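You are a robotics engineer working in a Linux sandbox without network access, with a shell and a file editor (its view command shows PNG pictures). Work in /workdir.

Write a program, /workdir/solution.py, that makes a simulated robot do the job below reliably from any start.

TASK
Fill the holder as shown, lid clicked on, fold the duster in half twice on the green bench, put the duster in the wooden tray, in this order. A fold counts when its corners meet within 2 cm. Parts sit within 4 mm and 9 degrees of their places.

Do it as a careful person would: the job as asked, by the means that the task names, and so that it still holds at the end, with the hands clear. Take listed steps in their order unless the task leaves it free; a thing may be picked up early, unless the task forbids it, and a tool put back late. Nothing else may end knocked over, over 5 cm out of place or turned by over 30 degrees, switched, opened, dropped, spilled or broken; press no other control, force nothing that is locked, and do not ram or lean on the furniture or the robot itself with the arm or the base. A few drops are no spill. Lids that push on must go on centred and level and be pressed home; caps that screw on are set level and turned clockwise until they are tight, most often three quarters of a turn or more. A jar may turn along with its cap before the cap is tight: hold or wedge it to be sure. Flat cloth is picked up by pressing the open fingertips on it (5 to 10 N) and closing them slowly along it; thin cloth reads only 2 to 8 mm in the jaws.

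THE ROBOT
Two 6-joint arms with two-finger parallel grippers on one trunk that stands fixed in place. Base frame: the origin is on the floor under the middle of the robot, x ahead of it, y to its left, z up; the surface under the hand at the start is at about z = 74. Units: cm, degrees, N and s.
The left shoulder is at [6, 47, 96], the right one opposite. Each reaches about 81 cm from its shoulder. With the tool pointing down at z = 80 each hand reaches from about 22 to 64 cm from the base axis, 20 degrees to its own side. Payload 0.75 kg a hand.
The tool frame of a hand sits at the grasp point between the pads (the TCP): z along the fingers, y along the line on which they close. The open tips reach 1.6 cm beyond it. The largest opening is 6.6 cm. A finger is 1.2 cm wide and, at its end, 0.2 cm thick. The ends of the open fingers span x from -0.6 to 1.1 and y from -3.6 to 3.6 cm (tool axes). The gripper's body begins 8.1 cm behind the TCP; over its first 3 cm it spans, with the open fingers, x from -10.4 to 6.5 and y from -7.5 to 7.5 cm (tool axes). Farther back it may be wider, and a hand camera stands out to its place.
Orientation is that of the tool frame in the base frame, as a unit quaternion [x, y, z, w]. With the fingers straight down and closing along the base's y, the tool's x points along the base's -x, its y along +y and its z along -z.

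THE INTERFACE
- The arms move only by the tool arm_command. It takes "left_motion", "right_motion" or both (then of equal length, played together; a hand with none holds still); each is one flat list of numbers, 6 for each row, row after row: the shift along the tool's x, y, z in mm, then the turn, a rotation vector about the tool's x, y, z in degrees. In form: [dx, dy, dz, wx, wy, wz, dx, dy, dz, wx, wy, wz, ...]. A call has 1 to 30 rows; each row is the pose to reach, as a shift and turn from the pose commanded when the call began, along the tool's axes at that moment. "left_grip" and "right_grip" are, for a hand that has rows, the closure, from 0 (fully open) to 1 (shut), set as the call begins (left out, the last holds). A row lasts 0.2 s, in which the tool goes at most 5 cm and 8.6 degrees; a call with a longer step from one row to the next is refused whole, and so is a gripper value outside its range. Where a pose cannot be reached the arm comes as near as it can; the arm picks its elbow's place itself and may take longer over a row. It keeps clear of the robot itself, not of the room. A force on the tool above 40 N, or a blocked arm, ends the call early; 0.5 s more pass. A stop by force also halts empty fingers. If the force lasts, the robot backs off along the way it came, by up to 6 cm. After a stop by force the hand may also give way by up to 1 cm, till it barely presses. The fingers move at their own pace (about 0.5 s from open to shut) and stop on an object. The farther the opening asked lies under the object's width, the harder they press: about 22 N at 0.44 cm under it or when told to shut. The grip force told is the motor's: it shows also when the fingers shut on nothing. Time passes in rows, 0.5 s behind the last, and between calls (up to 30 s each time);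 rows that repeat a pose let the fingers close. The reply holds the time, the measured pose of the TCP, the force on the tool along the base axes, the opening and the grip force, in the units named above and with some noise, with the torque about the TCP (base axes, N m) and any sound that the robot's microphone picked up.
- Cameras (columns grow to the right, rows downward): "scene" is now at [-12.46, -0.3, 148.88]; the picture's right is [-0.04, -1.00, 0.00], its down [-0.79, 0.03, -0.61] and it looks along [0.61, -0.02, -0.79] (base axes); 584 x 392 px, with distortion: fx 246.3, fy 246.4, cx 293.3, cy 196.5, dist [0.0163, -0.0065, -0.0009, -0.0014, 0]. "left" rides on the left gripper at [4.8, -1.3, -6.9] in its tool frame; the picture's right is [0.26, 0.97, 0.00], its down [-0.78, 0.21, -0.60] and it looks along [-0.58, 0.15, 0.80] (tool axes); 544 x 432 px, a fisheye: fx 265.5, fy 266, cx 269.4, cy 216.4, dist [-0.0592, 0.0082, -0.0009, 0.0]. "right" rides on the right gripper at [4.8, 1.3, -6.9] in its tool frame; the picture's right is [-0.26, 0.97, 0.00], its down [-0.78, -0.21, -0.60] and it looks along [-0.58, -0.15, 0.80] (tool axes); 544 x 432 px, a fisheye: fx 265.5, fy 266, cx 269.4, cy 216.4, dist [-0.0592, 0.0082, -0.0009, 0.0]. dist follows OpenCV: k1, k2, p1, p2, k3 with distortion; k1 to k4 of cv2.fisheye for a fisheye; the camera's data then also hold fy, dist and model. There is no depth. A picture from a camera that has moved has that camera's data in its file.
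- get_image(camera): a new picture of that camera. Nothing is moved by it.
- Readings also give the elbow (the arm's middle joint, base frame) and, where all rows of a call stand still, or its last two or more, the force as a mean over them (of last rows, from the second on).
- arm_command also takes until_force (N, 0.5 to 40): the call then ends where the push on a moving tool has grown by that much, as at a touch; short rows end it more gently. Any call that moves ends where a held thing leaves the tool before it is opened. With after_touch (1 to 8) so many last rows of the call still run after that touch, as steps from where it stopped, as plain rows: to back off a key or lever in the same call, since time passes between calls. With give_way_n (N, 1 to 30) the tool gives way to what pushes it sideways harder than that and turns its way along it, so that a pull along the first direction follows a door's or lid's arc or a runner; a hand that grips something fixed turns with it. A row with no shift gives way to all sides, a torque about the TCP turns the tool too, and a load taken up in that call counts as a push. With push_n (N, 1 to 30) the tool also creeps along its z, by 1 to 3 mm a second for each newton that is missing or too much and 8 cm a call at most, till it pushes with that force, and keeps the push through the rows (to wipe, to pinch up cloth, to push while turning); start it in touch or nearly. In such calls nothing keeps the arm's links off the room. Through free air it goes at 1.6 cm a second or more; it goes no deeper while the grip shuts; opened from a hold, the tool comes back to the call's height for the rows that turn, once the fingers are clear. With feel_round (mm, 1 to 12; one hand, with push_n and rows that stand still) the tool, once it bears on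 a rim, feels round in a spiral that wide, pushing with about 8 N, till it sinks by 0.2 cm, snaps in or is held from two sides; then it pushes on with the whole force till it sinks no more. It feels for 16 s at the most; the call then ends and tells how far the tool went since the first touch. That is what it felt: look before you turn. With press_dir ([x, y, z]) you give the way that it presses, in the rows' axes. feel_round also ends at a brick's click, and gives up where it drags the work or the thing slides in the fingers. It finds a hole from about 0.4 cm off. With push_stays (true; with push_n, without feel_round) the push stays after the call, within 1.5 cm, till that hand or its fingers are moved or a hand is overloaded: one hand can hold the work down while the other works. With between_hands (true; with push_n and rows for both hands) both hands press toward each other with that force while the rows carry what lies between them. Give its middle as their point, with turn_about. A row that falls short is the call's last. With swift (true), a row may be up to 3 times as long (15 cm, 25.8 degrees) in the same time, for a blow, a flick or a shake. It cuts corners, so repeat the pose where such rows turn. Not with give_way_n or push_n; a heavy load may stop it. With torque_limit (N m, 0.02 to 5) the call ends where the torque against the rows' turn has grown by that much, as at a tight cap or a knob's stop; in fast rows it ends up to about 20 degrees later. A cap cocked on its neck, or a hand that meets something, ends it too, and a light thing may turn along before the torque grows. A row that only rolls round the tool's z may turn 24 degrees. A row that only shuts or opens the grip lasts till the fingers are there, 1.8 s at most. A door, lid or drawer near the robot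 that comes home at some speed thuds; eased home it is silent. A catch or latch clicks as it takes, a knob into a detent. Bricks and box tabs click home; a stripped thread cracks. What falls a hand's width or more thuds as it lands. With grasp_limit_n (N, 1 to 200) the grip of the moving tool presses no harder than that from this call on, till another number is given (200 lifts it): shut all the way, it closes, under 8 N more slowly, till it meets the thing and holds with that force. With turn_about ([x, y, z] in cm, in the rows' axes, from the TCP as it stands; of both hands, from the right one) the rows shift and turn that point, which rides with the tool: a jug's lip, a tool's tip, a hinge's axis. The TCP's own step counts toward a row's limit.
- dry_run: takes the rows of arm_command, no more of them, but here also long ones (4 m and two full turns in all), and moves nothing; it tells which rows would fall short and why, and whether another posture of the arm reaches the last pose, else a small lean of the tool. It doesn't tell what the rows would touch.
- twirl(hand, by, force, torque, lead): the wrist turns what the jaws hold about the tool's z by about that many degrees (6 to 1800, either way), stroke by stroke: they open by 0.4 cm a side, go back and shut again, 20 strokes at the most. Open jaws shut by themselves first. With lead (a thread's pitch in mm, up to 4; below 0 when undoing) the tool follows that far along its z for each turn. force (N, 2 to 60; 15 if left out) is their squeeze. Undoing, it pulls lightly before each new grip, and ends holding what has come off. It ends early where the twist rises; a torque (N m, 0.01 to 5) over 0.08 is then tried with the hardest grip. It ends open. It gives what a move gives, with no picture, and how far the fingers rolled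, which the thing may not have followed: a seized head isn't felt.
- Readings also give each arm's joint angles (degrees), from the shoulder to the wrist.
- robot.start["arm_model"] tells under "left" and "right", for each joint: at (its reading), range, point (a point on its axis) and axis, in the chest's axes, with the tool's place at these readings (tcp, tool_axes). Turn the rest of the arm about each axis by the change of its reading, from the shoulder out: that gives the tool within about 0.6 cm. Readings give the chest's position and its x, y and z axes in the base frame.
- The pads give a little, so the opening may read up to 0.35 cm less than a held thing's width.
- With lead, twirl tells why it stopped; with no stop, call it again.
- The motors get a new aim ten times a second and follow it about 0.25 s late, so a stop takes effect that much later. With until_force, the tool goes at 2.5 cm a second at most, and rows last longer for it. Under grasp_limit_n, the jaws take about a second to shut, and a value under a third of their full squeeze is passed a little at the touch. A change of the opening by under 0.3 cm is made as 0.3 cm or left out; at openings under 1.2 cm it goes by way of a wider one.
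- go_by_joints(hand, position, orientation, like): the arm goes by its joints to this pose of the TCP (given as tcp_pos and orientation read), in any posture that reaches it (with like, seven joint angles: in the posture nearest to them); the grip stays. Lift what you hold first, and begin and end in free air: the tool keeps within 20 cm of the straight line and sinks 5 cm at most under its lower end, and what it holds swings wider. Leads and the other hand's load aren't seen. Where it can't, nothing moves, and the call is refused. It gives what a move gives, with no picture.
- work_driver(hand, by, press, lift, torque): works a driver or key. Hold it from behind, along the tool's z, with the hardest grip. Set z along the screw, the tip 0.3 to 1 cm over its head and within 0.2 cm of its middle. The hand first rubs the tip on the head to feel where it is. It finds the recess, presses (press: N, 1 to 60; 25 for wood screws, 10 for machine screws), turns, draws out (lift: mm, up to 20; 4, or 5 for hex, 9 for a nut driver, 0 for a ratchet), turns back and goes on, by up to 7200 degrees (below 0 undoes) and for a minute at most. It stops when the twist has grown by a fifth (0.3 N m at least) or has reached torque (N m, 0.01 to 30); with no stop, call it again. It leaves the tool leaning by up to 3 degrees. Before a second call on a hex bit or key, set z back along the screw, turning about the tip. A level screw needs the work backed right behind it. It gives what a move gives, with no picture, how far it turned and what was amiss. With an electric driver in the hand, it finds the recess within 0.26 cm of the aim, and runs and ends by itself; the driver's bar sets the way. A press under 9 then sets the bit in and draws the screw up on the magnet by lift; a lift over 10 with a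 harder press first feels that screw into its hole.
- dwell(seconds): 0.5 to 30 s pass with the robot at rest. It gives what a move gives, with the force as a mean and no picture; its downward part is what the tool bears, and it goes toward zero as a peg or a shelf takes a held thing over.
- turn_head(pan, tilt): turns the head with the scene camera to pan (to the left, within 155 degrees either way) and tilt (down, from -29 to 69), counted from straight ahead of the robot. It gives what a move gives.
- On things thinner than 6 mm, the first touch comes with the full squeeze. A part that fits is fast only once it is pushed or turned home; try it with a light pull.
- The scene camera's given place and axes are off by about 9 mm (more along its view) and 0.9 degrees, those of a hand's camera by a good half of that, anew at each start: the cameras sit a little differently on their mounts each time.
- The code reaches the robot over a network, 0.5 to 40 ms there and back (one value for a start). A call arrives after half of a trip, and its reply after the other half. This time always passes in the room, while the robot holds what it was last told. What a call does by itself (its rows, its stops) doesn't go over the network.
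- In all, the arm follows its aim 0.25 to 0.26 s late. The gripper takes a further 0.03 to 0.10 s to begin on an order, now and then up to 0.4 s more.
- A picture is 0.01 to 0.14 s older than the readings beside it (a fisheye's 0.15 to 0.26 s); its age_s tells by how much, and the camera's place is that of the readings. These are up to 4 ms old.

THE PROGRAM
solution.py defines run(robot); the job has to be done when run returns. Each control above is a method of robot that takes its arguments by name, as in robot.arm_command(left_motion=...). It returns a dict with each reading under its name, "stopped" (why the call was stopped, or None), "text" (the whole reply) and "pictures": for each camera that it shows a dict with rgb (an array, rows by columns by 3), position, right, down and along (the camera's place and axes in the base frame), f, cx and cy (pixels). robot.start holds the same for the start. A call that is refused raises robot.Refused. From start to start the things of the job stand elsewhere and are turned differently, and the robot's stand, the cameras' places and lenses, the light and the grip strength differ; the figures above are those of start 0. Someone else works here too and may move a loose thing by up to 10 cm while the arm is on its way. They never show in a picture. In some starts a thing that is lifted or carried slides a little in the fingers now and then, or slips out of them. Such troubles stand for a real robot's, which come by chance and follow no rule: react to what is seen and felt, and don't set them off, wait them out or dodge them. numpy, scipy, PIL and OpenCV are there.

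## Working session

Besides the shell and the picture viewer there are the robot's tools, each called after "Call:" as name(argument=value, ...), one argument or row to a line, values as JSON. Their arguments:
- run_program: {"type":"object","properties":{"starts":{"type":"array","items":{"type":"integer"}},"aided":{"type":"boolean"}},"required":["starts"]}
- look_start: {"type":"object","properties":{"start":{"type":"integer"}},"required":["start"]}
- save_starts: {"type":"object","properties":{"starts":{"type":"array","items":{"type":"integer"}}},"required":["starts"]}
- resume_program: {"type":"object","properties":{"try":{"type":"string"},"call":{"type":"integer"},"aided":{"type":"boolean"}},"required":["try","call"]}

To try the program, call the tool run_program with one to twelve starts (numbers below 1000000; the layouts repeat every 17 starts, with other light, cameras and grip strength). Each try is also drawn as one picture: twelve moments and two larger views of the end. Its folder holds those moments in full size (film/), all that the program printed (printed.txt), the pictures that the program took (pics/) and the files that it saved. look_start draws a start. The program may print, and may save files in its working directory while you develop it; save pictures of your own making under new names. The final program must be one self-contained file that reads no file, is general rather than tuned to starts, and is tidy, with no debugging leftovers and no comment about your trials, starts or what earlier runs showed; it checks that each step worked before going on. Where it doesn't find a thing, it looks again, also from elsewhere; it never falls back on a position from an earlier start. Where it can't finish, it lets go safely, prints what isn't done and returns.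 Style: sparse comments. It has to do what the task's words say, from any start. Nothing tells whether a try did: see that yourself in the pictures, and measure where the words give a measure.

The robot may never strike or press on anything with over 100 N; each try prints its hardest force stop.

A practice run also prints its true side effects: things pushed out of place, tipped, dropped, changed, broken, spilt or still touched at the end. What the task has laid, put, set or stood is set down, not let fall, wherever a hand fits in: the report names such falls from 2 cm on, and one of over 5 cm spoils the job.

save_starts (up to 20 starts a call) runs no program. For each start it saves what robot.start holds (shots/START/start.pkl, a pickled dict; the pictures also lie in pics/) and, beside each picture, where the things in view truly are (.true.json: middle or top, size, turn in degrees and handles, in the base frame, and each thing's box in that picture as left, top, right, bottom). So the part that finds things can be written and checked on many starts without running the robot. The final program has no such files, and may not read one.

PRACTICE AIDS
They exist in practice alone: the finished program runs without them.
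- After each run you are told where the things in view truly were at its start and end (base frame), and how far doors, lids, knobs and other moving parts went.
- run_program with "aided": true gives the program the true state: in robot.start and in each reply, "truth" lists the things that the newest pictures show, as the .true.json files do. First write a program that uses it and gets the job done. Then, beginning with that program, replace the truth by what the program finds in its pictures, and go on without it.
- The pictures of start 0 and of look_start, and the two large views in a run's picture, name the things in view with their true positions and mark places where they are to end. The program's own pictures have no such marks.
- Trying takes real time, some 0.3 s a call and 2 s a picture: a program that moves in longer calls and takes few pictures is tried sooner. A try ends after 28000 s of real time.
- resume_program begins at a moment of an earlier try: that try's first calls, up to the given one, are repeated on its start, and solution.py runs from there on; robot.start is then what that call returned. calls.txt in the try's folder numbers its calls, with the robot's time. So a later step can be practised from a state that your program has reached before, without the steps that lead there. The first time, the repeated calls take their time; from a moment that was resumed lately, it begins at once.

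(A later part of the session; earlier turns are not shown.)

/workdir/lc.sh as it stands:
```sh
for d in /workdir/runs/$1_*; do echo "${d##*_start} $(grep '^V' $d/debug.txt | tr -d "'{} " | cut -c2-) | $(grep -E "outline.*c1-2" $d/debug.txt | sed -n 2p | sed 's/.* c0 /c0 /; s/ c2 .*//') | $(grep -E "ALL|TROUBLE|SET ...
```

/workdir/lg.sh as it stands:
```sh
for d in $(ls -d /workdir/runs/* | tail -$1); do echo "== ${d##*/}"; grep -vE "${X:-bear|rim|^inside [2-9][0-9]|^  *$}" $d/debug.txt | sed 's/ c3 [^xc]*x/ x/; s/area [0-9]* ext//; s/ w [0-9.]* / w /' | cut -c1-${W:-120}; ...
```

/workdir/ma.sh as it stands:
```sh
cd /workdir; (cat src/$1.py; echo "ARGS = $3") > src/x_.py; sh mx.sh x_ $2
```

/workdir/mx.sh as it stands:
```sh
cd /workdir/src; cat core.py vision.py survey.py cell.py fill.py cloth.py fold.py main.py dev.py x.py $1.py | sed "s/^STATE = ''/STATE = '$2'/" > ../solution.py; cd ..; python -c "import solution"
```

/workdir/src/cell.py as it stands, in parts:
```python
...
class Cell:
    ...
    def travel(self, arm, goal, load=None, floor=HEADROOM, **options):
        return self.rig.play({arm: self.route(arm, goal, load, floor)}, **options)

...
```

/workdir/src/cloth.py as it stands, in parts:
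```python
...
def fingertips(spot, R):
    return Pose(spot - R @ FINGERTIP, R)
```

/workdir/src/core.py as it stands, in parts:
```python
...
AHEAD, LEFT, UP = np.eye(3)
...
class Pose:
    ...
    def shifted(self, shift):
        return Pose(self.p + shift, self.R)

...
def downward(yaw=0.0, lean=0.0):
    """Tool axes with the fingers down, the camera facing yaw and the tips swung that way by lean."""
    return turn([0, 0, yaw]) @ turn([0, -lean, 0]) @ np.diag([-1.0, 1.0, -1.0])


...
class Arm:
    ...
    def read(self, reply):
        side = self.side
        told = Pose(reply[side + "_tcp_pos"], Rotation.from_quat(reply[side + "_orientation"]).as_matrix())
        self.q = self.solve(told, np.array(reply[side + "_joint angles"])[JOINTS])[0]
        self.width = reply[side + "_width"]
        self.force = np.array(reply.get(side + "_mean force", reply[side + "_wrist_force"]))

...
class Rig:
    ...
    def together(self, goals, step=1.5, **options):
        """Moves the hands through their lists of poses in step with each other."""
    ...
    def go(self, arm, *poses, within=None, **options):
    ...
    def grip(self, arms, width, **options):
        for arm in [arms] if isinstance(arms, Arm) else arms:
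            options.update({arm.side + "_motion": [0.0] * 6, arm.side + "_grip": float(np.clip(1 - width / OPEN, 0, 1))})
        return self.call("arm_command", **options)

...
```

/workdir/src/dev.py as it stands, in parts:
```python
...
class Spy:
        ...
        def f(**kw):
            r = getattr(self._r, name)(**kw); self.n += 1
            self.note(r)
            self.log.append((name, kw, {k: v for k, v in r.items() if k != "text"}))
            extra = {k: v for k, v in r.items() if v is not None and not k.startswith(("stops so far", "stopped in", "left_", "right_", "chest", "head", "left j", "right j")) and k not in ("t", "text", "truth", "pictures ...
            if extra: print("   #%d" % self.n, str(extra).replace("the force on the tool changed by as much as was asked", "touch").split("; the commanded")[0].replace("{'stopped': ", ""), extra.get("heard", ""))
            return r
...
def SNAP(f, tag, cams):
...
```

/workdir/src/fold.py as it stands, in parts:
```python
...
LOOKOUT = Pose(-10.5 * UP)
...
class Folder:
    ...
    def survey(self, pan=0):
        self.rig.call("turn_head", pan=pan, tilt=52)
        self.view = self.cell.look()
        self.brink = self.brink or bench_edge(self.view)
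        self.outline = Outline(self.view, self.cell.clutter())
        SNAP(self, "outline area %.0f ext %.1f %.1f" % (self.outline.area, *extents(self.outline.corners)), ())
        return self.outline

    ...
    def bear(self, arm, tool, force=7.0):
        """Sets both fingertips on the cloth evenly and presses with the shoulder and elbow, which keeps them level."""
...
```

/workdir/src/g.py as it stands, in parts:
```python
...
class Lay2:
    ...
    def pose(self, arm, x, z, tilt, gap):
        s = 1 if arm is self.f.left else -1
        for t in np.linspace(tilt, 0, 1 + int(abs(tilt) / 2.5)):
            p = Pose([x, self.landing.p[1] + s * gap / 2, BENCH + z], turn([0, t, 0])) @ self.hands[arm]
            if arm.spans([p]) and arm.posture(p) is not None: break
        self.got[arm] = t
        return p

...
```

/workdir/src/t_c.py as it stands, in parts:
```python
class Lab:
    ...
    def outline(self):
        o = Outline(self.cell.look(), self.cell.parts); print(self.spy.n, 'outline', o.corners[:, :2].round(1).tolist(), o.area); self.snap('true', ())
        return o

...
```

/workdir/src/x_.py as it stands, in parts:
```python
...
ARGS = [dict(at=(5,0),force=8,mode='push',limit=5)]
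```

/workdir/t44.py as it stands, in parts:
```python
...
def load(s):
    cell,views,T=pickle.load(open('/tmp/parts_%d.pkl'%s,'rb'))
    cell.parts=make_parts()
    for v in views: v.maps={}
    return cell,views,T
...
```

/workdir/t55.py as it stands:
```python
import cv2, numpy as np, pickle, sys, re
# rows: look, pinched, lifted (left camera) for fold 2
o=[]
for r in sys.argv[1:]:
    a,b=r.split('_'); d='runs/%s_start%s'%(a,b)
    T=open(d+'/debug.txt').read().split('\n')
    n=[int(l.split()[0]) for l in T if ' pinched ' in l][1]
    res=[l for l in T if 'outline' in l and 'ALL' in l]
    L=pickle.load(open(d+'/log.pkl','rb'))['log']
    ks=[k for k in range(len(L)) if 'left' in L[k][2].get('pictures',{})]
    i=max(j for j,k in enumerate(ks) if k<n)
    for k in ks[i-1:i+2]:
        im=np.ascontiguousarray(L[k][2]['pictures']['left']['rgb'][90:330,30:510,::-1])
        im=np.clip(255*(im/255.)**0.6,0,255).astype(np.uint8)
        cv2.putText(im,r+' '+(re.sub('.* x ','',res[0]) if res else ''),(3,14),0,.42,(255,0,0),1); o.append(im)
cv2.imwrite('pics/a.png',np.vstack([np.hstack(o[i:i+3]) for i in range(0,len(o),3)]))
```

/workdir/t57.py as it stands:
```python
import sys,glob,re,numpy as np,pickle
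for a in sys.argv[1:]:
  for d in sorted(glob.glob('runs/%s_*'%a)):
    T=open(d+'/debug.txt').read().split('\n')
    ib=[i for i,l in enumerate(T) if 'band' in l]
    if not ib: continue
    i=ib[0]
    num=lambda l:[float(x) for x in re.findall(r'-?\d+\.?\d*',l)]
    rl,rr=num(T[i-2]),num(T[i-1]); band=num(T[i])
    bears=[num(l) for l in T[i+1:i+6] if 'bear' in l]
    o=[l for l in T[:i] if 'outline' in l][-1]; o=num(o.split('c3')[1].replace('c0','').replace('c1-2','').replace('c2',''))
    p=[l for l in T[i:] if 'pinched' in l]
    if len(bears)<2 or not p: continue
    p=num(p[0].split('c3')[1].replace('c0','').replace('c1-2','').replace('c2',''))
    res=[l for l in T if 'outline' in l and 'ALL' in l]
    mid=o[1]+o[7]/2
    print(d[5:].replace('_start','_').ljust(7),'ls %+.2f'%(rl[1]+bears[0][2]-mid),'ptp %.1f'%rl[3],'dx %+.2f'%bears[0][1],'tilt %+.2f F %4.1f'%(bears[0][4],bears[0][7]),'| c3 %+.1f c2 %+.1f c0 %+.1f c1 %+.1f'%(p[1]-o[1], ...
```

```bash
cd /workdir; python t57.py 102 103 105 106 | cut -c1-150; python t55.py 103_42 105_42 105_12 103_38 105_35
```

```text
102_12  ls +0.06 ptp 0.6 dx +0.09 tilt -0.09 F  9.2 | c3 -1.9 c2 +2.4 c0 -0.5 c1 -0.2 w 0.24 0.24 0.1 -1.1 -1.5 y 1.0 0.4 -0.3 ALL 2.1
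102_13  ls -0.05 ptp 0.2 dx +0.01 tilt -0.22 F  8.4 | c3 -2.1 c2 +2.1 c0 +0.1 c1 +1.3 w 0.26 0.17 0.4 1.1 -0.3 y 0.2 1.5 1.3 ALL 1.9
102_14  ls -0.20 ptp 0.6 dx +0.01 tilt -0.04 F  5.8 | c3 -1.9 c2 +2.2 c0 +0.0 c1 -0.2 w 0.27 0.21 0.6 0.6 -0.2 y 1.2 0.5 0.8 ALL 1.3
102_3   ls +0.76 ptp 1.4 dx -0.09 tilt +0.15 F  6.5 | c3 -2.3 c2 +2.9 c0 +0.2 c1 -0.3 w 0.36 0.16 -0.7 -2.3 -3.4 y 1.5 0.5 0.6 ALL 3.5
102_37  ls -0.08 ptp 1.2 dx -0.00 tilt -0.15 F  5.8 | c3 -1.8 c2 +2.5 c0 -0.2 c1 -0.2 w 0.59 0.30 0.6 0 -1.0 y 1.0 1.1 0.8 ALL 1.6
102_38  ls +0.34 ptp 1.0 dx -0.03 tilt +0.05 F 10.1 | c3 -3.1 c2 +3.3 c0 +0.8 c1 +0.2 w 0.21 0.18 -0.4 -0.7 -1.1 y 0.7 -0.1 1.2 ALL 1.6
102_4   ls -0.00 ptp 0.8 dx -0.09 tilt -0.10 F  8.5 | c3 -2.0 c2 +2.1 c0 +0.1 c1 +0.0 w 0.46 0.22 0.3 0.4 -0.2 y 0.5 -0.3 0 ALL 0.9
102_41  ls +0.61 ptp 0.2 dx +0.05 tilt +0.21 F  7.5 | c3 -1.9 c2 +2.2 c0 +0.3 c1 -0.1 w 0.29 0.49 0.6 0.2 -0.3 y 1.1 4.5 4.0 ALL 4.5
102_42  ls +0.75 ptp 0.2 dx -0.09 tilt -0.00 F  6.7 | c3 -1.7 c2 +2.6 c0 +0.0 c1 +1.1 w 0.30 0.28 0.9 1.5 -0.2 y 1.4 0.6 0.2 ALL 1.7
102_47  ls -0.23 ptp 0.1 dx +0.01 tilt +0.21 F  6.3 | c3 -1.8 c2 +2.2 c0 +0.0 c1 -0.4 w 0.24 0.18 0.4 0.3 -0.2 y 1.1 -1.1 0.3 ALL 2.2
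102_8   ls +0.72 ptp 0.1 dx -0.02 tilt -0.07 F  6.3 | c3 -1.8 c2 +2.2 c0 +0.0 c1 -0.2 w 0.30 0.76 0.5 0.5 0 y 0.7 -0.2 0.7 ALL 1.0
102_9   ls +0.10 ptp 0.5 dx +0.09 tilt +0.11 F  7.5 | c3 -2.0 c2 +2.1 c0 -0.1 c1 -0.3 w 0.44 0.20 0.1 -0.5 -0.1 y -1.7 -1.2 0.9 ALL 2.6
103_12  ls +0.04 ptp 0.7 dx +0.03 tilt -0.06 F 10.9 | c3 -2.0 c2 +2.2 c0 -0.5 c1 +0.2 w 0.62 0.46 2.8 -0.7 -0.1 y 1.4 -2.7 -0.5 ALL 5.4
103_13  ls +0.25 ptp 0.1 dx -0.03 tilt +0.06 F  7.2 | c3 -1.8 c2 +2.4 c0 +0.0 c1 -0.2 w 0.26 0.20 0.3 0.3 -0.1 y 0.8 0.1 0.6 ALL 0.9
103_14  ls -0.27 ptp 0.1 dx -0.03 tilt -0.07 F  6.0 | c3 -1.9 c2 +2.2 c0 +0.0 c1 +0.0 w 0.49 0.25 0.6 0.8 -0.2 y 1.3 0.2 0.1 ALL 1.5
103_3   ls +0.40 ptp 0.7 dx +0.13 tilt +0.17 F  7.3 | c3 -1.8 c2 +2.5 c0 +0.0 c1 -0.3 w 0.24 0.16 0.5 0.1 -0.6 y 1.0 0.7 0.2 ALL 1.4
103_37  ls +0.01 ptp 1.2 dx +0.07 tilt -0.00 F  8.4 | c3 -1.9 c2 +2.0 c0 -0.3 c1 -0.2 w 0.78 0.27 0.5 -0.1 -0.9 y 0.9 0.1 -0.8 ALL 2.2
103_38  ls +0.44 ptp 0.9 dx +0.00 tilt -0.04 F  6.1 | c3 -3.1 c2 +3.9 c0 +0.7 c1 +1.2 w 0.24 0.72 -1.1 -1.3 -1.9 y -1.3 -0.2 0.3 ALL 1.9
103_4   ls +0.03 ptp 1.2 dx +0.05 tilt +0.03 F  8.0 | c3 -1.8 c2 +2.2 c0 -0.3 c1 +0.0 w 0.30 0.19 0.2 -0.1 -0.3 y -0.4 -1.0 0.2 ALL 1.2
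103_41  ls +0.18 ptp 0.0 dx -0.17 tilt +0.04 F  8.6 | c3 -1.9 c2 +1.8 c0 -0.2 c1 +0.3 w 0.32 0.32 1.9 -1.8 -0.9 y 0.5 -4.2 0.3 ALL 6.0
103_42  ls +0.70 ptp 0.1 dx -0.12 tilt -0.05 F  6.4 | c3 -2.9 c2 +1.3 c0 +0.3 c1 +0.3 w 0.23 0.21 -1.1 -1.7 -3.6 y -0.1 -0.9 -2.2 ALL 4.2
103_47  ls -0.27 ptp 0.5 dx +0.01 tilt -0.12 F  8.0 | c3 -2.0 c2 +2.1 c0 -0.1 c1 -0.1 w 0.53 0.18 0.4 1.4 -0.2 y 0.7 0.9 0.7 ALL 1.7
103_8   ls +0.62 ptp 0.1 dx -0.06 tilt +0.08 F  7.7 | c3 -1.8 c2 +2.4 c0 +0.0 c1 -0.4 w 0.30 0.33 0.2 0 -0.2 y 0.6 0.4 0.8 ALL 0.8
105_0   ls +0.17 ptp 1.8 dx +0.07 tilt -0.17 F 10.4 | c3 -2.4 c2 +1.7 c0 -0.1 c1 -0.1 w 0.70 0.57 0.5 0.8 0.1 y 0.3 1.1 1.9 ALL 1.9
105_12  ls -0.15 ptp 0.9 dx +0.00 tilt -0.22 F 10.3 | c3 -2.2 c2 +2.1 c0 -0.3 c1 +0.8 w 0.38 0.59 1.0 -0.5 -0.2 y 1.4 -1.6 0.5 ALL 3.4
105_34  ls +0.10 ptp 0.7 dx -0.07 tilt -0.21 F 11.0 | c3 -2.0 c2 +2.4 c0 -0.3 c1 +0.0 w 0.64 0.17 0.4 1.3 -0.2 y 1.0 -0.4 -0.7 ALL 1.8
105_35  ls +0.18 ptp 0.3 dx +0.00 tilt -0.01 F  7.3 | c3 -1.7 c2 +2.1 c0 -0.2 c1 +0.2 w 0.67 0.17 0.8 1.0 0.3 y 1.1 1.3 0.5 ALL 1.6
105_37  ls -0.04 ptp 1.2 dx +0.11 tilt -0.22 F  8.1 | c3 -1.9 c2 +2.0 c0 -0.4 c1 -0.1 w 0.35 0.19 0.5 0.2 -0.4 y 0.1 -0.8 -0.5 ALL 1.1
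105_38  ls +0.25 ptp 1.0 dx -0.09 tilt +0.05 F  8.0 | c3 -1.8 c2 +2.2 c0 -0.1 c1 -0.1 w 0.23 0.56 0.3 0.2 0 y 1.3 0.5 1.2 ALL 1.3
105_42  ls +0.69 ptp 0.2 dx +0.00 tilt +0.08 F  6.7 | c3 -2.0 c2 +2.0 c0 +0.1 c1 +0.1 w 0.74 0.74 0.9 0.6 -0.2 y 1.6 -0.6 -0.6 ALL 2.5
105_44  ls +1.29 ptp 2.6 dx +0.02 tilt +0.00 F  6.4 | c3 -0.9 c2 +4.3 c0 +0.0 c1 +0.5 w 0.21 0.19 -0.7 -0.4 -0.9 y 0 3.5 4.1 ALL 4.2
105_7   ls +0.20 ptp 0.2 dx -0.10 tilt +0.08 F  8.2 | c3 -2.0 c2 +1.9 c0 +0.1 c1 +0.1 w 0.57 0.20 0.8 0.8 0.1 y 1.7 0.8 0.4 ALL 1.9
105_9   ls +0.18 ptp 0.0 dx -0.04 tilt +0.01 F  5.2 | c3 -1.9 c2 +2.5 c0 -0.2 c1 +0.5 w 0.22 0.20 0.4 -0.4 0 y 0.3 0.1 2.1 ALL 2.1
106_0   ls +0.34 ptp 1.7 dx +0.00 tilt +0.17 F  5.4 | c3 +1.4 c2 +3.1 c0 -0.2 c1 -0.4 w 0.00 0.68 1.6 0.8 2.9 y 2.5 -2.2 1.2 z 0 0.5 0.2 ALL 4.8
106_13  ls +0.10 ptp 0.3 dx +0.01 tilt +0.04 F  8.2 | c3 -2.2 c2 +2.2 c0 +0.3 c1 -0.2 w 0.33 0.33 0.3 0.2 -0.5 y 1.7 1.2 1.4 ALL 1.7
106_14  ls -0.48 ptp 0.4 dx -0.09 tilt +0.06 F  9.1 | c3 -1.9 c2 +2.3 c0 +0.0 c1 +0.3 w 0.49 0.23 1.2 1.0 -0.1 y 2.1 2.0 1.9 ALL 2.4
106_34  ls +0.29 ptp 0.7 dx -0.08 tilt -0.03 F  8.8 | c3 -1.3 c2 +2.5 c0 -0.9 c1 -0.3 w 0.26 0.18 0.1 0 -0.1 y 0.2 -0.6 0.4 ALL 1.0
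106_37  ls +0.12 ptp 1.2 dx +0.05 tilt -0.10 F  5.2 | c3 -1.8 c2 +2.2 c0 -0.4 c1 -0.1 w 0.30 0.16 0.8 0.1 -0.4 y 1.0 0.8 0.2 ALL 1.5
106_4   ls +0.19 ptp 0.9 dx +0.01 tilt +0.09 F  7.0 | c3 -1.4 c2 +2.3 c0 -0.3 c1 +0.1 w 0.73 0.27 -0.1 -0.6 -1.9 y 2.3 0.6 0.2 ALL 2.8
106_42  ls +0.72 ptp 0.1 dx -0.02 tilt +0.09 F  7.4 | c3 -2.5 c2 +1.5 c0 +0.3 c1 +0.2 w 0.76 0.18 -1.3 -1.4 -3.4 y -0.7 -0.4 -2.5 ALL 4.2
106_9   ls +0.00 ptp 0.3 dx -0.07 tilt +0.09 F  8.3 | c3 -1.9 c2 +2.2 c0 -0.1 c1 +0.0 w 0.62 0.20 0.6 1.2 -0.1 y 1.8 1.8 1.0 ALL 2.2
```

View /workdir/pics/a.png

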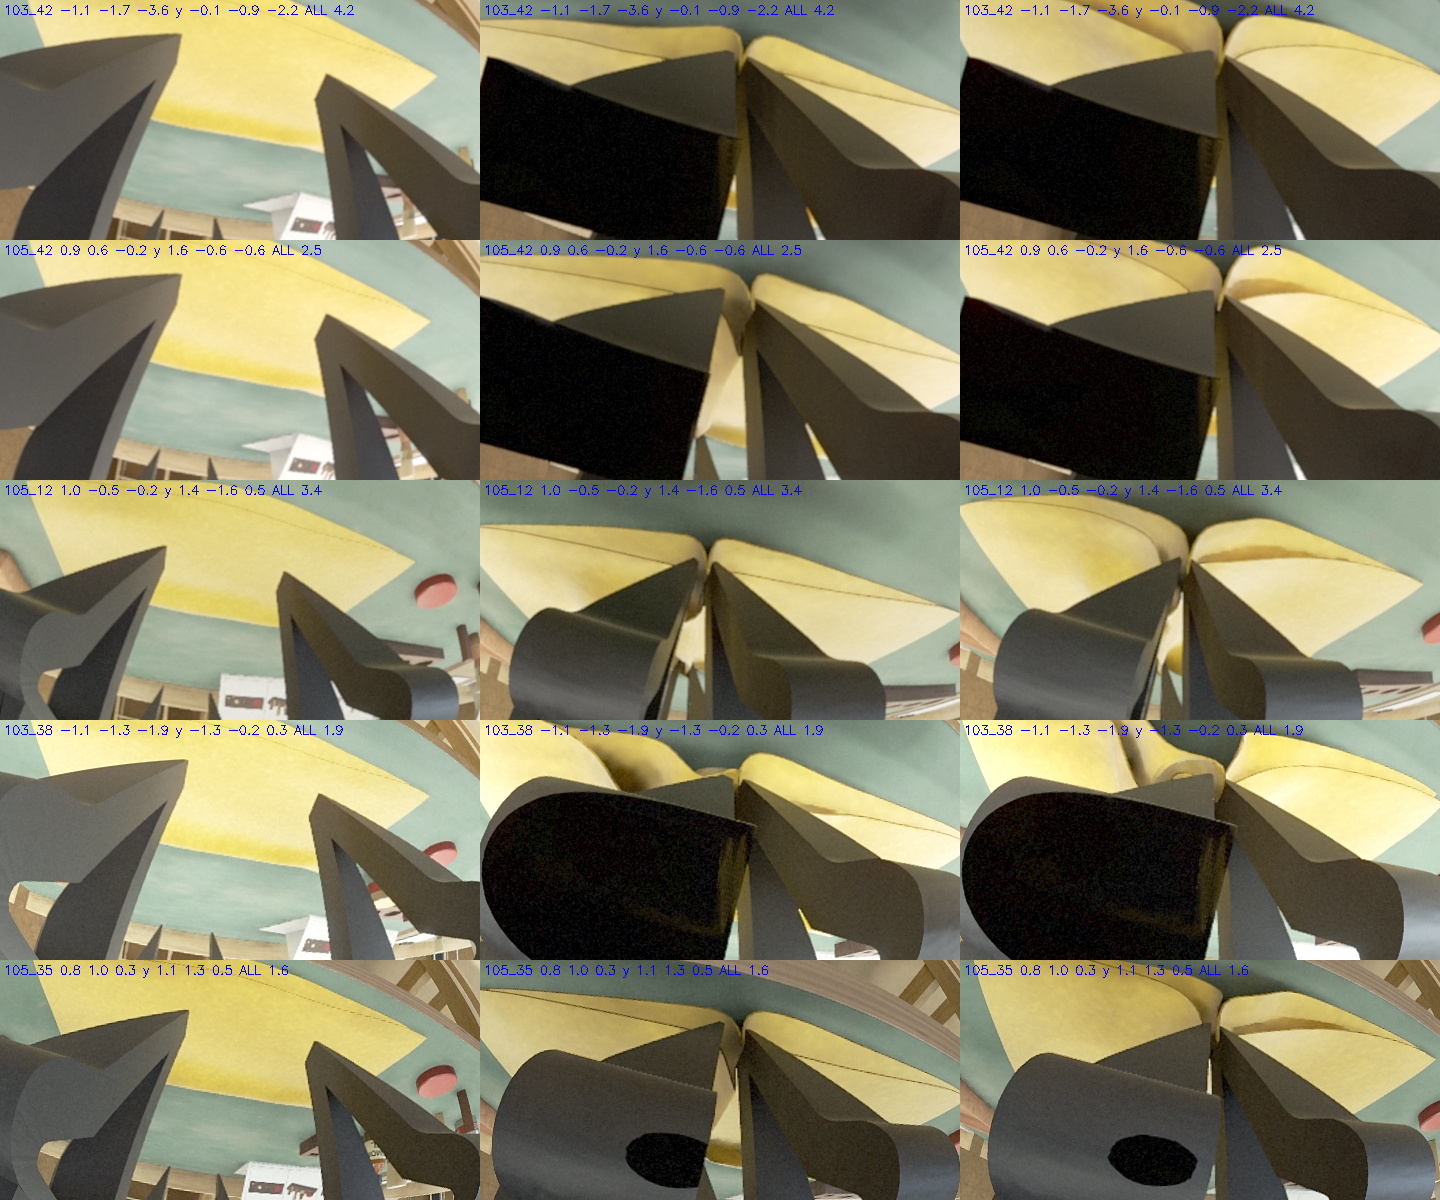

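```bash
cd /workdir; cat > t63.py <<'E'
import cv2, numpy as np, pickle, sys, re
o=[]
for r in sys.argv[1:]:
    a,b=r.split('_'); d='runs/%s_start%s'%(a,b)
    T=open(d+'/debug.txt').read().split('\n')
    n=[int(l.split()[0]) for l in T if ' gripped ' in l][0]
    res=[l for l in T if 'outline' in l and 'ALL' in l]
    L=pickle.load(open(d+'/log.pkl','rb'))['log']
    ks=[k for k in range(n) if 'right' in L[k][2].get('pictures',{})]
    im=np.ascontiguousarray(L[ks[-2]][2]['pictures']['right']['rgb'][:,:,::-1])
    cv2.putText(im,r+' '+(re.sub('.* x ','',res[0]) if res else ''),(3,14),0,.5,(255,0,0),1); o.append(im)
cv2.imwrite('pics/a.png',np.vstack([np.hstack(o[i:i+2]) for i in range(0,len(o),2)]))
E
python t63.py 105_9 105_34 105_42 105_0; grep -n "FINGER = " -A8 src/vision.py; grep -n "^class View" -A62 src/vision.py
```

```text
24:FINGER = [((-0.19, 0.78), (0.0, 0.23), TIP), ((-1.45, 1.5), (0.33, 1.85), -1.8), ((-2.15, 1.9), (0.52, 2.55), -3.75),
25-          ((-2.5, 2.75), (0.6, 2.7), -4.7), ((-2.6, 2.9), (0.6, 2.7), -5.3), ((-2.1, 2.2), (0.6, 2.7), -6.6)]
26-FINGER_LINES = [((-0.19, -0.01, TIP), (-1.8, 0.43, -2.8), (0, 1, 0)),
27-                ((0.77, 0.23, TIP), (1.68, 2.11, -2.8), (-0.5, -1, 0)),
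28-                ((-0.15, -0.01, TIP), (0.8, -0.01, TIP), (0, 0, -1))]
29-
30-
31-def sample(image, pixels, how=cv2.INTER_LINEAR):
32-    flat = np.asarray(pixels, np.float32).reshape(-1, 2)
39:class View:
40-    """One picture, with its lens, its colours and the pixels that the hand leaves free."""
41-
42-    def __init__(self, picture, arm=None):
43-        self.lens = picture
44-        self.told = self.pose = camera_pose(picture)
45-        self.arm = arm
46-        rgb = np.ascontiguousarray(picture["rgb"], np.uint8)
47-        lab = cv2.cvtColor(rgb.astype(np.float32) / 255, cv2.COLOR_RGB2LAB)
48-        self.lab = cv2.GaussianBlur(lab * np.float32([1.5, 1.5, 1.5]), (0, 0), 0.6)
49-        logs = np.log(cv2.GaussianBlur(rgb.astype(np.float32), (0, 0), 0.7) + 12)
50-        self.tones = np.dstack([logs[..., 0] - logs[..., 1], logs[..., 1] - logs[..., 2], logs[..., 1]])
51-        self.maps = {}
52-        self.lit = np.ones(rgb.shape[:2], np.uint8)
53-        if arm:
54-            self.width, self.q = arm.width, arm.q
55-            rows, columns = np.indices(self.lit.shape)
56-            radius = np.hypot(columns - picture["cx"], rows - picture["cy"])
57-            rim = np.percentile(radius[rgb.max(2) > 45], 99.5)
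58-            self.lit = (radius < rim).astype(np.uint8)
59-        self.free = self.lit
60-        self.refresh()
61-        self.tones -= self.bench_tone()
62-
63-    def refresh(self):
64-        if not self.arm:
65-            return
66-        self.tool = self.arm.forward(self.q + self.arm.offsets)
67-        self.pose = self.tool @ self.arm.eye
68-        hidden = np.zeros_like(self.lit)
69-        for side in (-1, 1):
70-            rings = [np.array([[x, side * (y + self.width / 2), z] for x in xs for y in ys]) for xs, ys, z in FINGER]
71-            for a, b in zip(rings, rings[1:]):
72-                for s in np.arange(4) / 4:
73-                    piece = np.r_[a + s * (b - a), a + (s + 0.25) * (b - a)]
74-                    cv2.fillConvexPoly(hidden, cv2.convexHull(self.project(self.tool(piece)).astype(np.int32)), 1)
75-        self.free = self.lit & (1 - cv2.dilate(hidden, np.ones((7, 7), np.uint8)))
76-
77-    def bench_tone(self):
78-        spots = np.mgrid[25:95:0.7, -65:65:0.7, BENCH:BENCH + 1].reshape(3, -1).T
79-        pixels = self.project(spots)
80-        tones = sample(self.tones, pixels[self.sees(pixels)])
81-        if len(tones) < 50:
82-            tones = self.tones[self.free > 0]
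83-        unlike = tones[:, 0] + np.maximum(0, np.abs(tones[:, 1] - 0.17) - 0.15) + np.maximum(0, 4.2 - tones[:, 2])
84-        tone = np.median(tones[unlike <= np.percentile(unlike, 12)], 0)
85-        for _ in range(4):
86-            near = (np.abs(tones - tone) < (0.07, 0.07, 0.5)).all(1)
87-            tone = np.median(tones[near], 0) if near.any() else tone
88-        return tone
89-
90-    def project(self, points):
91-        x, y, z = np.moveaxis((points - self.pose.p) @ self.pose.R, -1, 0)
92-        k = self.lens["dist"]
93-        if self.lens["model"] == "fisheye":
94-            radius = np.hypot(x, y) + 1e-9
95-            angle = np.minimum(np.arctan2(radius, z), 1.8)
96-            a2 = angle * angle
97-            gain = angle * (1 + a2 * (k[0] + a2 * (k[1] + a2 * (k[2] + a2 * k[3])))) / radius
98-            x, y = x * gain, y * gain
99-        else:
100-            z = np.maximum(z, 0.5 * np.hypot(x, y))
101-            x, y = x / z, y / z
```

View /workdir/pics/a.png

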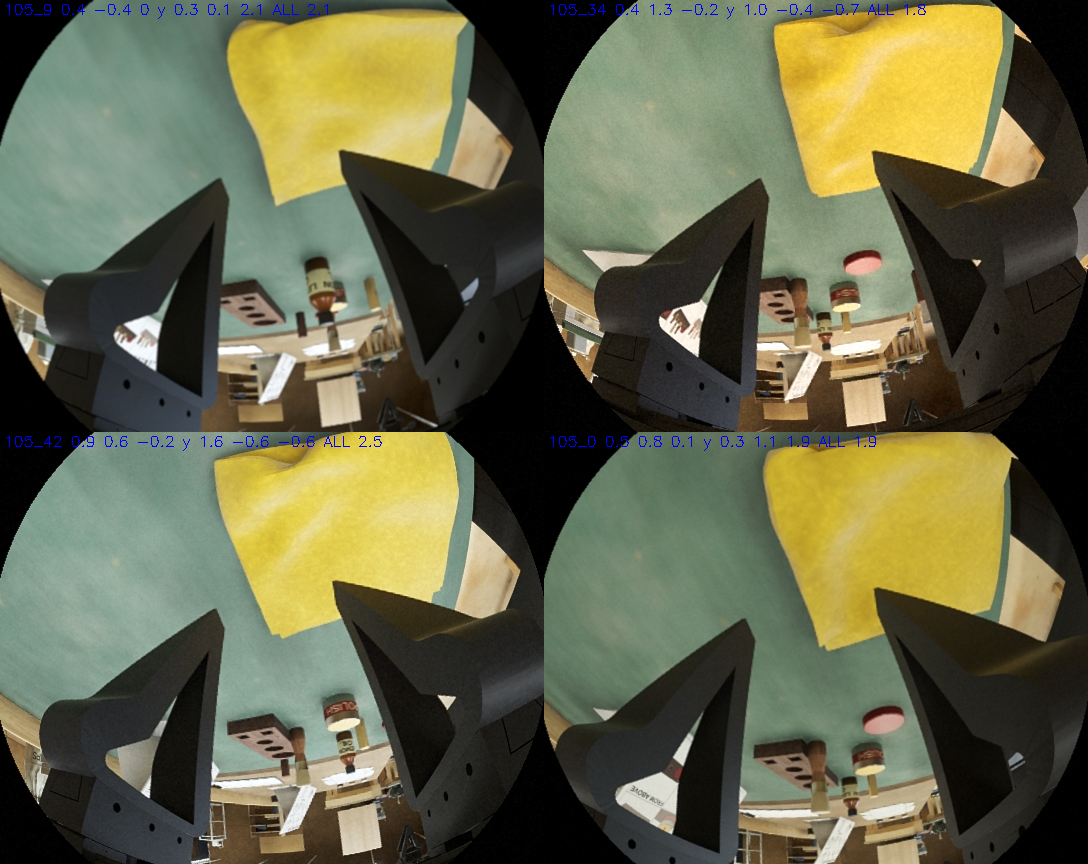

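```bash
cd /workdir; tail -n 40 src/x2.py src/x3.py src/x4.py src/x5.py src/x6.py | cut -c1-200; for d in runs/09[3-9]_* runs/10[01]_* runs/104_*; do [ $(wc -l < $d/debug.txt) -lt 25 ] && grep -l "def exp" $d/solution.py >/dev/null && (echo "== $d $(tail -1 $d/solution.py | cut -c1-150)"; grep ALL $d/debug.txt | sed 's/ c3 [^xc]*x/ x/' | cut -c1-110| sed -n '1p;$p'); done
```

```text
==> src/x2.py <==

def truth(f):
    d = f.cell.robot.truth['duster']; return np.array(d['own_corners']), np.array(d['centre'])

def stroke(f, floor, high, first, last, bend=0, wide=2.0):
    cell, rig, arm = f.cell, f.rig, f.right
    C, mid = truth(f); way = unit((C.mean(0) - mid) * (1, 1, 0)); corner = C[1] * (1, 1, 0) + floor * UP
    start = corner - first * way; way = turn([0, 0, bend]) @ way
    R = downward(wrap(heading(way), 180), 0)
    at = lambda s, z: fingertips(start + s * way + z * UP, R)
    rig.grip(arm, wide)
    cell.travel(arm, at(0, 4), floor=82)
    rig.go(arm, at(0, 1.0), step=1.0, within=0.12); rig.go(arm, at(0, high), step=0.3, pressing=True)
    SNAP(f, 'down %s %s' % (arm.force, arm.pose.p - at(0, high).p), ('right',))
    for s in np.arange(1.5, first - last + 0.1, 1.5):
        rig.go(arm, at(s, high), step=0.5, pressing=True)
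        SNAP(f, 's %s %s' % (arm.force[2].round(1), (arm.pose.p - at(s, high).p).round(2)), ())
    rig.go(arm, arm.pose.shifted(9 * UP))
    SNAP(f, 'up', ('right',))

def exp(f):
    f.survey(-25)
    for h in (0.1, -0.15, -0.4): stroke(f, BENCH + Tray.floor, h, 8, 5)

==> src/x3.py <==

HIGHT, RELEASE = 7, True

def exp(f):
    cell, rig, L, R = f.cell, f.rig, f.left, f.right
    cell.look(); SNAP(f, 'laid', ())
    cr = crease_between(L.pose(FINGERTIP), R.pose(FINGERTIP)).at_height(BENCH)
    tip = R.pose(FINGERTIP)
    rig.grip(L, 3.3); rig.go(L, L.pose.shifted(4 * UP), L.pose.shifted(10 * UP + 7 * LEFT)); cell.park(L)
    SNAP(f, 'left off', ('right',))
    low = R.pose.shifted(1.2 * cr.R[:, 0] + (BENCH + 1.0 - tip[2]) * UP)
    rig.go(R, low, step=1.0, within=0.2)
    SNAP(f, 'low', ('right',))
    if RELEASE:
        rig.grip(R, 5.0); rig.go(R, low.shifted(5 * UP)); rig.call('dwell', seconds=1)
        SNAP(f, 'open', ('right',))
        rig.go(R, low.shifted(-0.4 * UP), step=1.0, within=0.2)
        SNAP(f, 'down', ('right',))
        rig.grip(R, 0, grasp_limit_n=30)
        SNAP(f, 'gripped', ('right',))
    spot = np.array([7.8, -6.2, 0])
    packet = standing(*(R.pose(FINGERTIP) - cr.R @ spot)[:2], heading(cr.R[:, 0]))
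    frames, tool = f.plan_tow(packet, spot, (-90,), HIGHT)
    for a, b in ((1, 10), (10, 18), (18, 26)):
        rig.go(R, *[frame @ tool for frame in frames[a:b]], step=2.0)
        SNAP(f, 'tow %s' % (R.pose(FINGERTIP) - BENCH * UP).round(0), ('right',))
    rig.grip(R, 2.4); f.withdraw(); f.survey(-25)
    print('inside', np.abs(cell.tray.pose.inverse()(f.outline.corners)[:, :2]).max(), heading(frames[-1].R[:, 0]))

==> src/x4.py <==

def corner_grip(f, out, tilt, depth, wide, along=2.4, high=7, low=0.1):
    cell, rig, R = f.cell, f.rig, f.right
    c = f.survey().corners
    packet = standing(*c.mean(0)[:2], 0)
    way = turn([0, 0, out]) @ AHEAD
    axes = turn([0, 0, out]) @ turn([0, tilt, 0]) @ downward(90)
    rig.grip(R, wide)
    cell.travel(R, fingertips(c[2] + ((-0.5, 1, 0) if out > -60 else (-along, 0, 0)), turn([0, 0, out]) @ downward(90)) @ LOOKOUT, floor=82)
    o = Outline(cell.look(R), cell.clutter(), BENCH + 1.1)
    y = o.crossing(c[2] + (-max(along, 3), 4, 0), -LEFT)[1]; x = o.crossing(np.array([c[2][0] - 4, y + 3, BENCH]), AHEAD)
    x = c[2][0] if x is None else x[0]
    P = np.array([x, y, BENCH]) + {0: (0, along, 0), -90: (-along, 0, 0), -45: (-0.5, 0.5, 0)}[out]
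    print('corner', c[2], x, y)
    t = np.radians(tilt)
    at = lambda w: fingertips(P - depth * way + low * UP + w / 2 * (np.cos(t) * way + np.sin(t) * UP), axes)
    rig.go(R, at(wide).shifted(3 * UP)); rig.go(R, at(wide), step=1.0, within=0.15)
    SNAP(f, 'down %s' % R.force, ('right',))
    for w in np.linspace(wide, 1.4, 5)[1:]:
        rig.go(R, at(w), right_grip=1 - w / OPEN)
    rig.grip(R, 0, grasp_limit_n=30)
    SNAP(f, 'gripped', ('right',))
    spot = packet.inverse()(P - depth * way)
    frames, _ = f.plan_tow(packet, spot, (out + 90,), high)
    tool = fingertips(0 * UP, downward(90))
    for a, b in ((1, 10), (10, 18), (18, 26)):
        rig.go(R, *[f.trailing(R, frame @ Pose(spot, turn([0, 0, out])), tool, tilt * min(1, (25.5 - i) / 5), cell.tray) for i, frame in list(enumerate(frames))[a:b]], step=2.0)
        SNAP(f, 'tow w %.2f' % R.width, ('right',))
    rig.grip(R, 2.4); f.withdraw(); f.survey(-25)
    print('inside', np.abs(cell.tray.pose.inverse()(f.outline.corners)[:, :2]).max(), heading(frames[-1].R[:, 0]))

def exp(f):
    corner_grip(f, *ARGS)

==> src/x5.py <==

def exp(f):
    f.survey(); f.stow()

==> src/x6.py <==

def exp(f):
    V.update(ARGS); f.survey(); f.fold_second(f.outline.box()); f.withdraw(); f.survey()
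== runs/094_start13 ARGS = [{}]
2 outline area 309 ext 17.4 15.4 x 0.4 2.7 0 y 0.4 1.4 -0.1 ALL 3.1
17 off x 0.5 2.7 0.1 y 0.5 1.5 0 ALL 3.1
== runs/095_start13 ARGS = [dict(wide=4.0, depth=4.6, force=7, bend=0)]
2 outline area 309 ext 17.4 15.4 x 0.4 2.7 0 y 0.4 1.4 -0.1 ALL 3.1
22 off x 0.5 -0.3 0 y 0.5 -0.3 0 z 0 1.2 0.1 ALL 1.6
== runs/096_start8 ARGS = [dict(move=(0,2.0))]
2 outline area 315 ext 16.6 17.3 x 0.3 0.2 -0.1 y 1.4 -0.7 -1.2 ALL 2.6
17 off x 0.3 0.8 -0.1 y 1.3 0.6 -1.0 ALL 2.3
== runs/097_start8 ARGS = [dict(move=(0,2.0), at=(3,-14.3), yaw=-90)]
2 outline area 316 ext 16.4 17.2 x 0.3 0.2 -0.1 y 1.4 -0.7 -1.2 ALL 2.6
2 outline area 316 ext 16.4 17.2 x 0.3 0.2 -0.1 y 1.4 -0.7 -1.2 ALL 2.6
== runs/098_start8 ARGS = [dict(move=(0,2.0), at=(3.3,-15), yaw=90, arm='right', lift=0.3)]
2 outline area 316 ext 16.4 17.2 x 0.3 0.2 -0.1 y 1.4 -0.7 -1.2 ALL 2.6
17 off x 0.5 0.3 -0.1 y 1.2 -1.3 -1.4 ALL 2.7
```

```bash
cd /workdir; cat > src/x9.py <<'E'

def push(f, at=(5, 1.8), move=(-1, 0), force=4.0, wide=3.0, yaw=90, lean=0):
    cell, rig = f.cell, f.rig; arm = f.right
    c = f.outline.corners[1]
    tool = fingertips(c + np.r_[at, 0.4], downward(yaw, lean))
    rig.grip(arm, wide)
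    cell.travel(arm, tool @ Pose(-4 * UP), floor=80)
    f.bear(arm, tool, force); SNAP(f, 'borne', ('right',))
    p = arm.pose.p
    rig.together({arm: [arm.pose.shifted(np.r_[move, 0] * s - 0.3 * UP) for s in (0.1, 1)]}, step=0.4, pressing=True)
    SNAP(f, 'moved %s F %.1f' % ((arm.pose.p - p).round(2), arm.force[2]), ('right',))
    rig.go(arm, arm.pose.shifted(3 * UP), tool @ LOOKOUT); SNAP(f, 'off', ('right',))

def exp(f):
    f.survey()
    for a in ARGS: push(f, **a)
E
grep -h "outline.*ALL" runs/105_start42/debug.txt runs/105_start9/debug.txt | cut -c1-30; sh ma.sh x9 c42 "[dict(move=(-1,0)),dict(move=(-1,0)),dict(move=(1,0)),dict(move=(1,0))]"
```

```text
66 outline area 313 ext 15.8 1
90 outline area 308 ext 17.0 1
65 outline area 322 ext 18.1 1
92 outline area 287 ext 16.3 1
```

Call:
resume_program(
  try="105_start42",
  call=66,
  aided=true,
)

```text
start 42: the program ran to its end; ended at 197 s after 44 calls; force stops 0; side effects: none; picture: runs/113_start42/film.png
truly, at the start (base frame, cm): polish tin middle [40.7, 20.7, 76.1], turned -104.0 degrees; lemon oil bottle middle [41.3, 39.5, 78.7], turned -97.0 degrees; round wax brush middle [49.6, 29.5, 79.6], turned 103.0 degrees; pale filler stick middle [37.8, 32.3, 77.1], turned 117.0 degrees; dark filler stick middle [56.9, 46.0, 77.1], turned -82.0 degrees; red lid middle [29.5, 40.2, 74.6], turned 76.0 degrees; duster middle [47.6, -4.9, 74.0], its own corners [[30.5, 13.4, 74.1], [29.7, -20.9, 74.1], [63.8, -22.4, 74.1], [64.6, 11.9, 74.1]], 100% lying open; green bench top [65.0, -3.0, 74.0], turned -90.0 degrees; wooden tray top [55.9, -43.3, 74.5], turned -63.0 degrees
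truly, at the end (base frame, cm): polish tin middle [40.7, 20.7, 76.1], turned -104.0 degrees; lemon oil bottle middle [41.3, 39.5, 78.7], turned -97.0 degrees; round wax brush middle [49.6, 29.5, 79.6], turned 103.0 degrees; pale filler stick middle [37.8, 32.3, 77.1], turned 117.0 degrees; dark filler stick middle [56.9, 46.0, 77.1], turned -82.0 degrees; red lid middle [29.5, 40.2, 74.6], turned 76.0 degrees; duster middle [36.0, -6.2, 74.5], its own corners [[28.2, 3.3, 74.1], [27.3, -0.1, 74.4], [26.8, 0.2, 74.3], [27.3, 1.4, 74.2]], 28% lying open; green bench top [65.0, -3.0, 74.0], turned -90.0 degrees; wooden tray top [55.9, -43.3, 74.5], turned -63.0 degrees; wooden tray middle [55.9, -43.3, 75.5], turned -63.0 degrees
```

```bash
cd /workdir; W=170 X='bear|borne' sh lg.sh 1; sh ma.sh x9 c9 "[dict(move=(1,0)),dict(move=(1,0)),dict(move=(-1,0))]"
```

```text
== 113_start42
2 outline  16.1 16.9 x 0.9 0.6 -0.2 y 1.6 -0.6 -0.6 ALL 2.5
12 moved [-0.67  0.12 -0.04] F 1.1 x 0.9 0.2 -0.4 y 1.5 -1.2 -1.0 ALL 2.8
14 off x 0.9 0.2 -0.4 y 1.6 -1.2 -1.0 ALL 2.9
22 moved [-0.47  0.04 -0.09] F 4.5 x 0.9 0 -0.6 y 1.6 -1.6 -1.1 ALL 3.3
24 off x 1.0 0 -0.5 y 1.5 -1.6 -1.1 ALL 3.3
32 moved [ 0.87  0.37 -0.03] F 3.3 x 1.0 0 -0.5 y 1.7 -1.6 -1.2 ALL 3.5
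34 off x 1.0 0 -0.5 y 1.7 -1.6 -1.2 ALL 3.5
42 moved [ 0.93  0.34 -0.06] F 2.6 x 0.9 0.1 -0.5 y 1.8 -1.6 -1.2 ALL 3.5
44 off x 0.9 0 -0.5 y 1.9 -1.5 -1.2 ALL 3.5
```

Call:
resume_program(
  try="105_start9",
  call=65,
  aided=true,
)

```text
start 9: the program ran to its end; ended at 186 s after 35 calls; force stops 0; side effects: none; picture: runs/114_start9/film.png
truly, at the start (base frame, cm): polish tin middle [40.1, 29.4, 76.1], turned 36.0 degrees; lemon oil bottle middle [41.5, 17.8, 78.7], turned 180.0 degrees; round wax brush middle [41.0, 39.8, 79.6], turned -85.0 degrees; pale filler stick middle [32.5, 30.5, 77.1], turned -55.0 degrees; dark filler stick middle [47.7, 43.1, 77.1], turned 42.0 degrees; red lid middle [41.7, 47.8, 74.6], turned 80.0 degrees; duster middle [44.3, -3.4, 74.0], its own corners [[25.5, 13.2, 74.1], [28.0, -21.1, 74.1], [62.2, -19.3, 74.1], [59.7, 15.0, 74.1]], 100% lying open; green bench top [65.0, -3.0, 74.0], turned -90.0 degrees; wooden tray top [55.9, -44.2, 74.5], turned -75.0 degrees
truly, at the end (base frame, cm): polish tin middle [40.1, 29.4, 76.1], turned 36.0 degrees; lemon oil bottle middle [41.5, 17.8, 78.7], turned 180.0 degrees; round wax brush middle [41.0, 39.8, 79.6], turned -85.0 degrees; pale filler stick middle [32.5, 30.5, 77.1], turned -55.0 degrees; dark filler stick middle [47.7, 43.1, 77.1], turned 42.0 degrees; red lid middle [41.7, 47.8, 74.6], turned 80.0 degrees; duster middle [35.9, -5.8, 74.8], its own corners [[27.4, 0.4, 74.1], [27.0, 0.8, 74.3], [26.9, 2.1, 74.1], [27.0, 0.1, 74.1]], 26% lying open; green bench top [65.0, -3.0, 74.0], turned -90.0 degrees; wooden tray top [55.9, -44.2, 74.5], turned -75.0 degrees; wooden tray middle [55.9, -44.2, 75.5], turned -75.0 degrees
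```

```bash
cd /workdir; W=170 X='bear|borne' sh lg.sh 1
```

```text
== 114_start9
2 outline  18.1 16.4 x 0.4 -0.4 0 y 0.3 0.1 2.1 ALL 2.1
11 moved [ 0.84  0.51 -0.01] F 7.0 x 0.3 -0.2 -0.2 y 0.2 0.3 2.0 ALL 2.0
13 off x 0.3 -0.2 -0.2 y 0.2 0.4 2.0 ALL 2.0
21 moved [0.88 0.41 0.  ] F 4.6 x 0.3 -0.1 -0.2 y 0.3 0.4 2.0 ALL 2.0
23 off x 0.3 -0.1 -0.2 y 0.2 0.4 2.0 ALL 2.0
33 moved [-0.51  0.12  0.01] F 2.7 x 0.4 -0.1 -0.1 y 0.3 0.7 2.0 ALL 2.0
35 off x 0.4 0 -0.1 y 0.3 0.7 2.0 ALL 2.0
```

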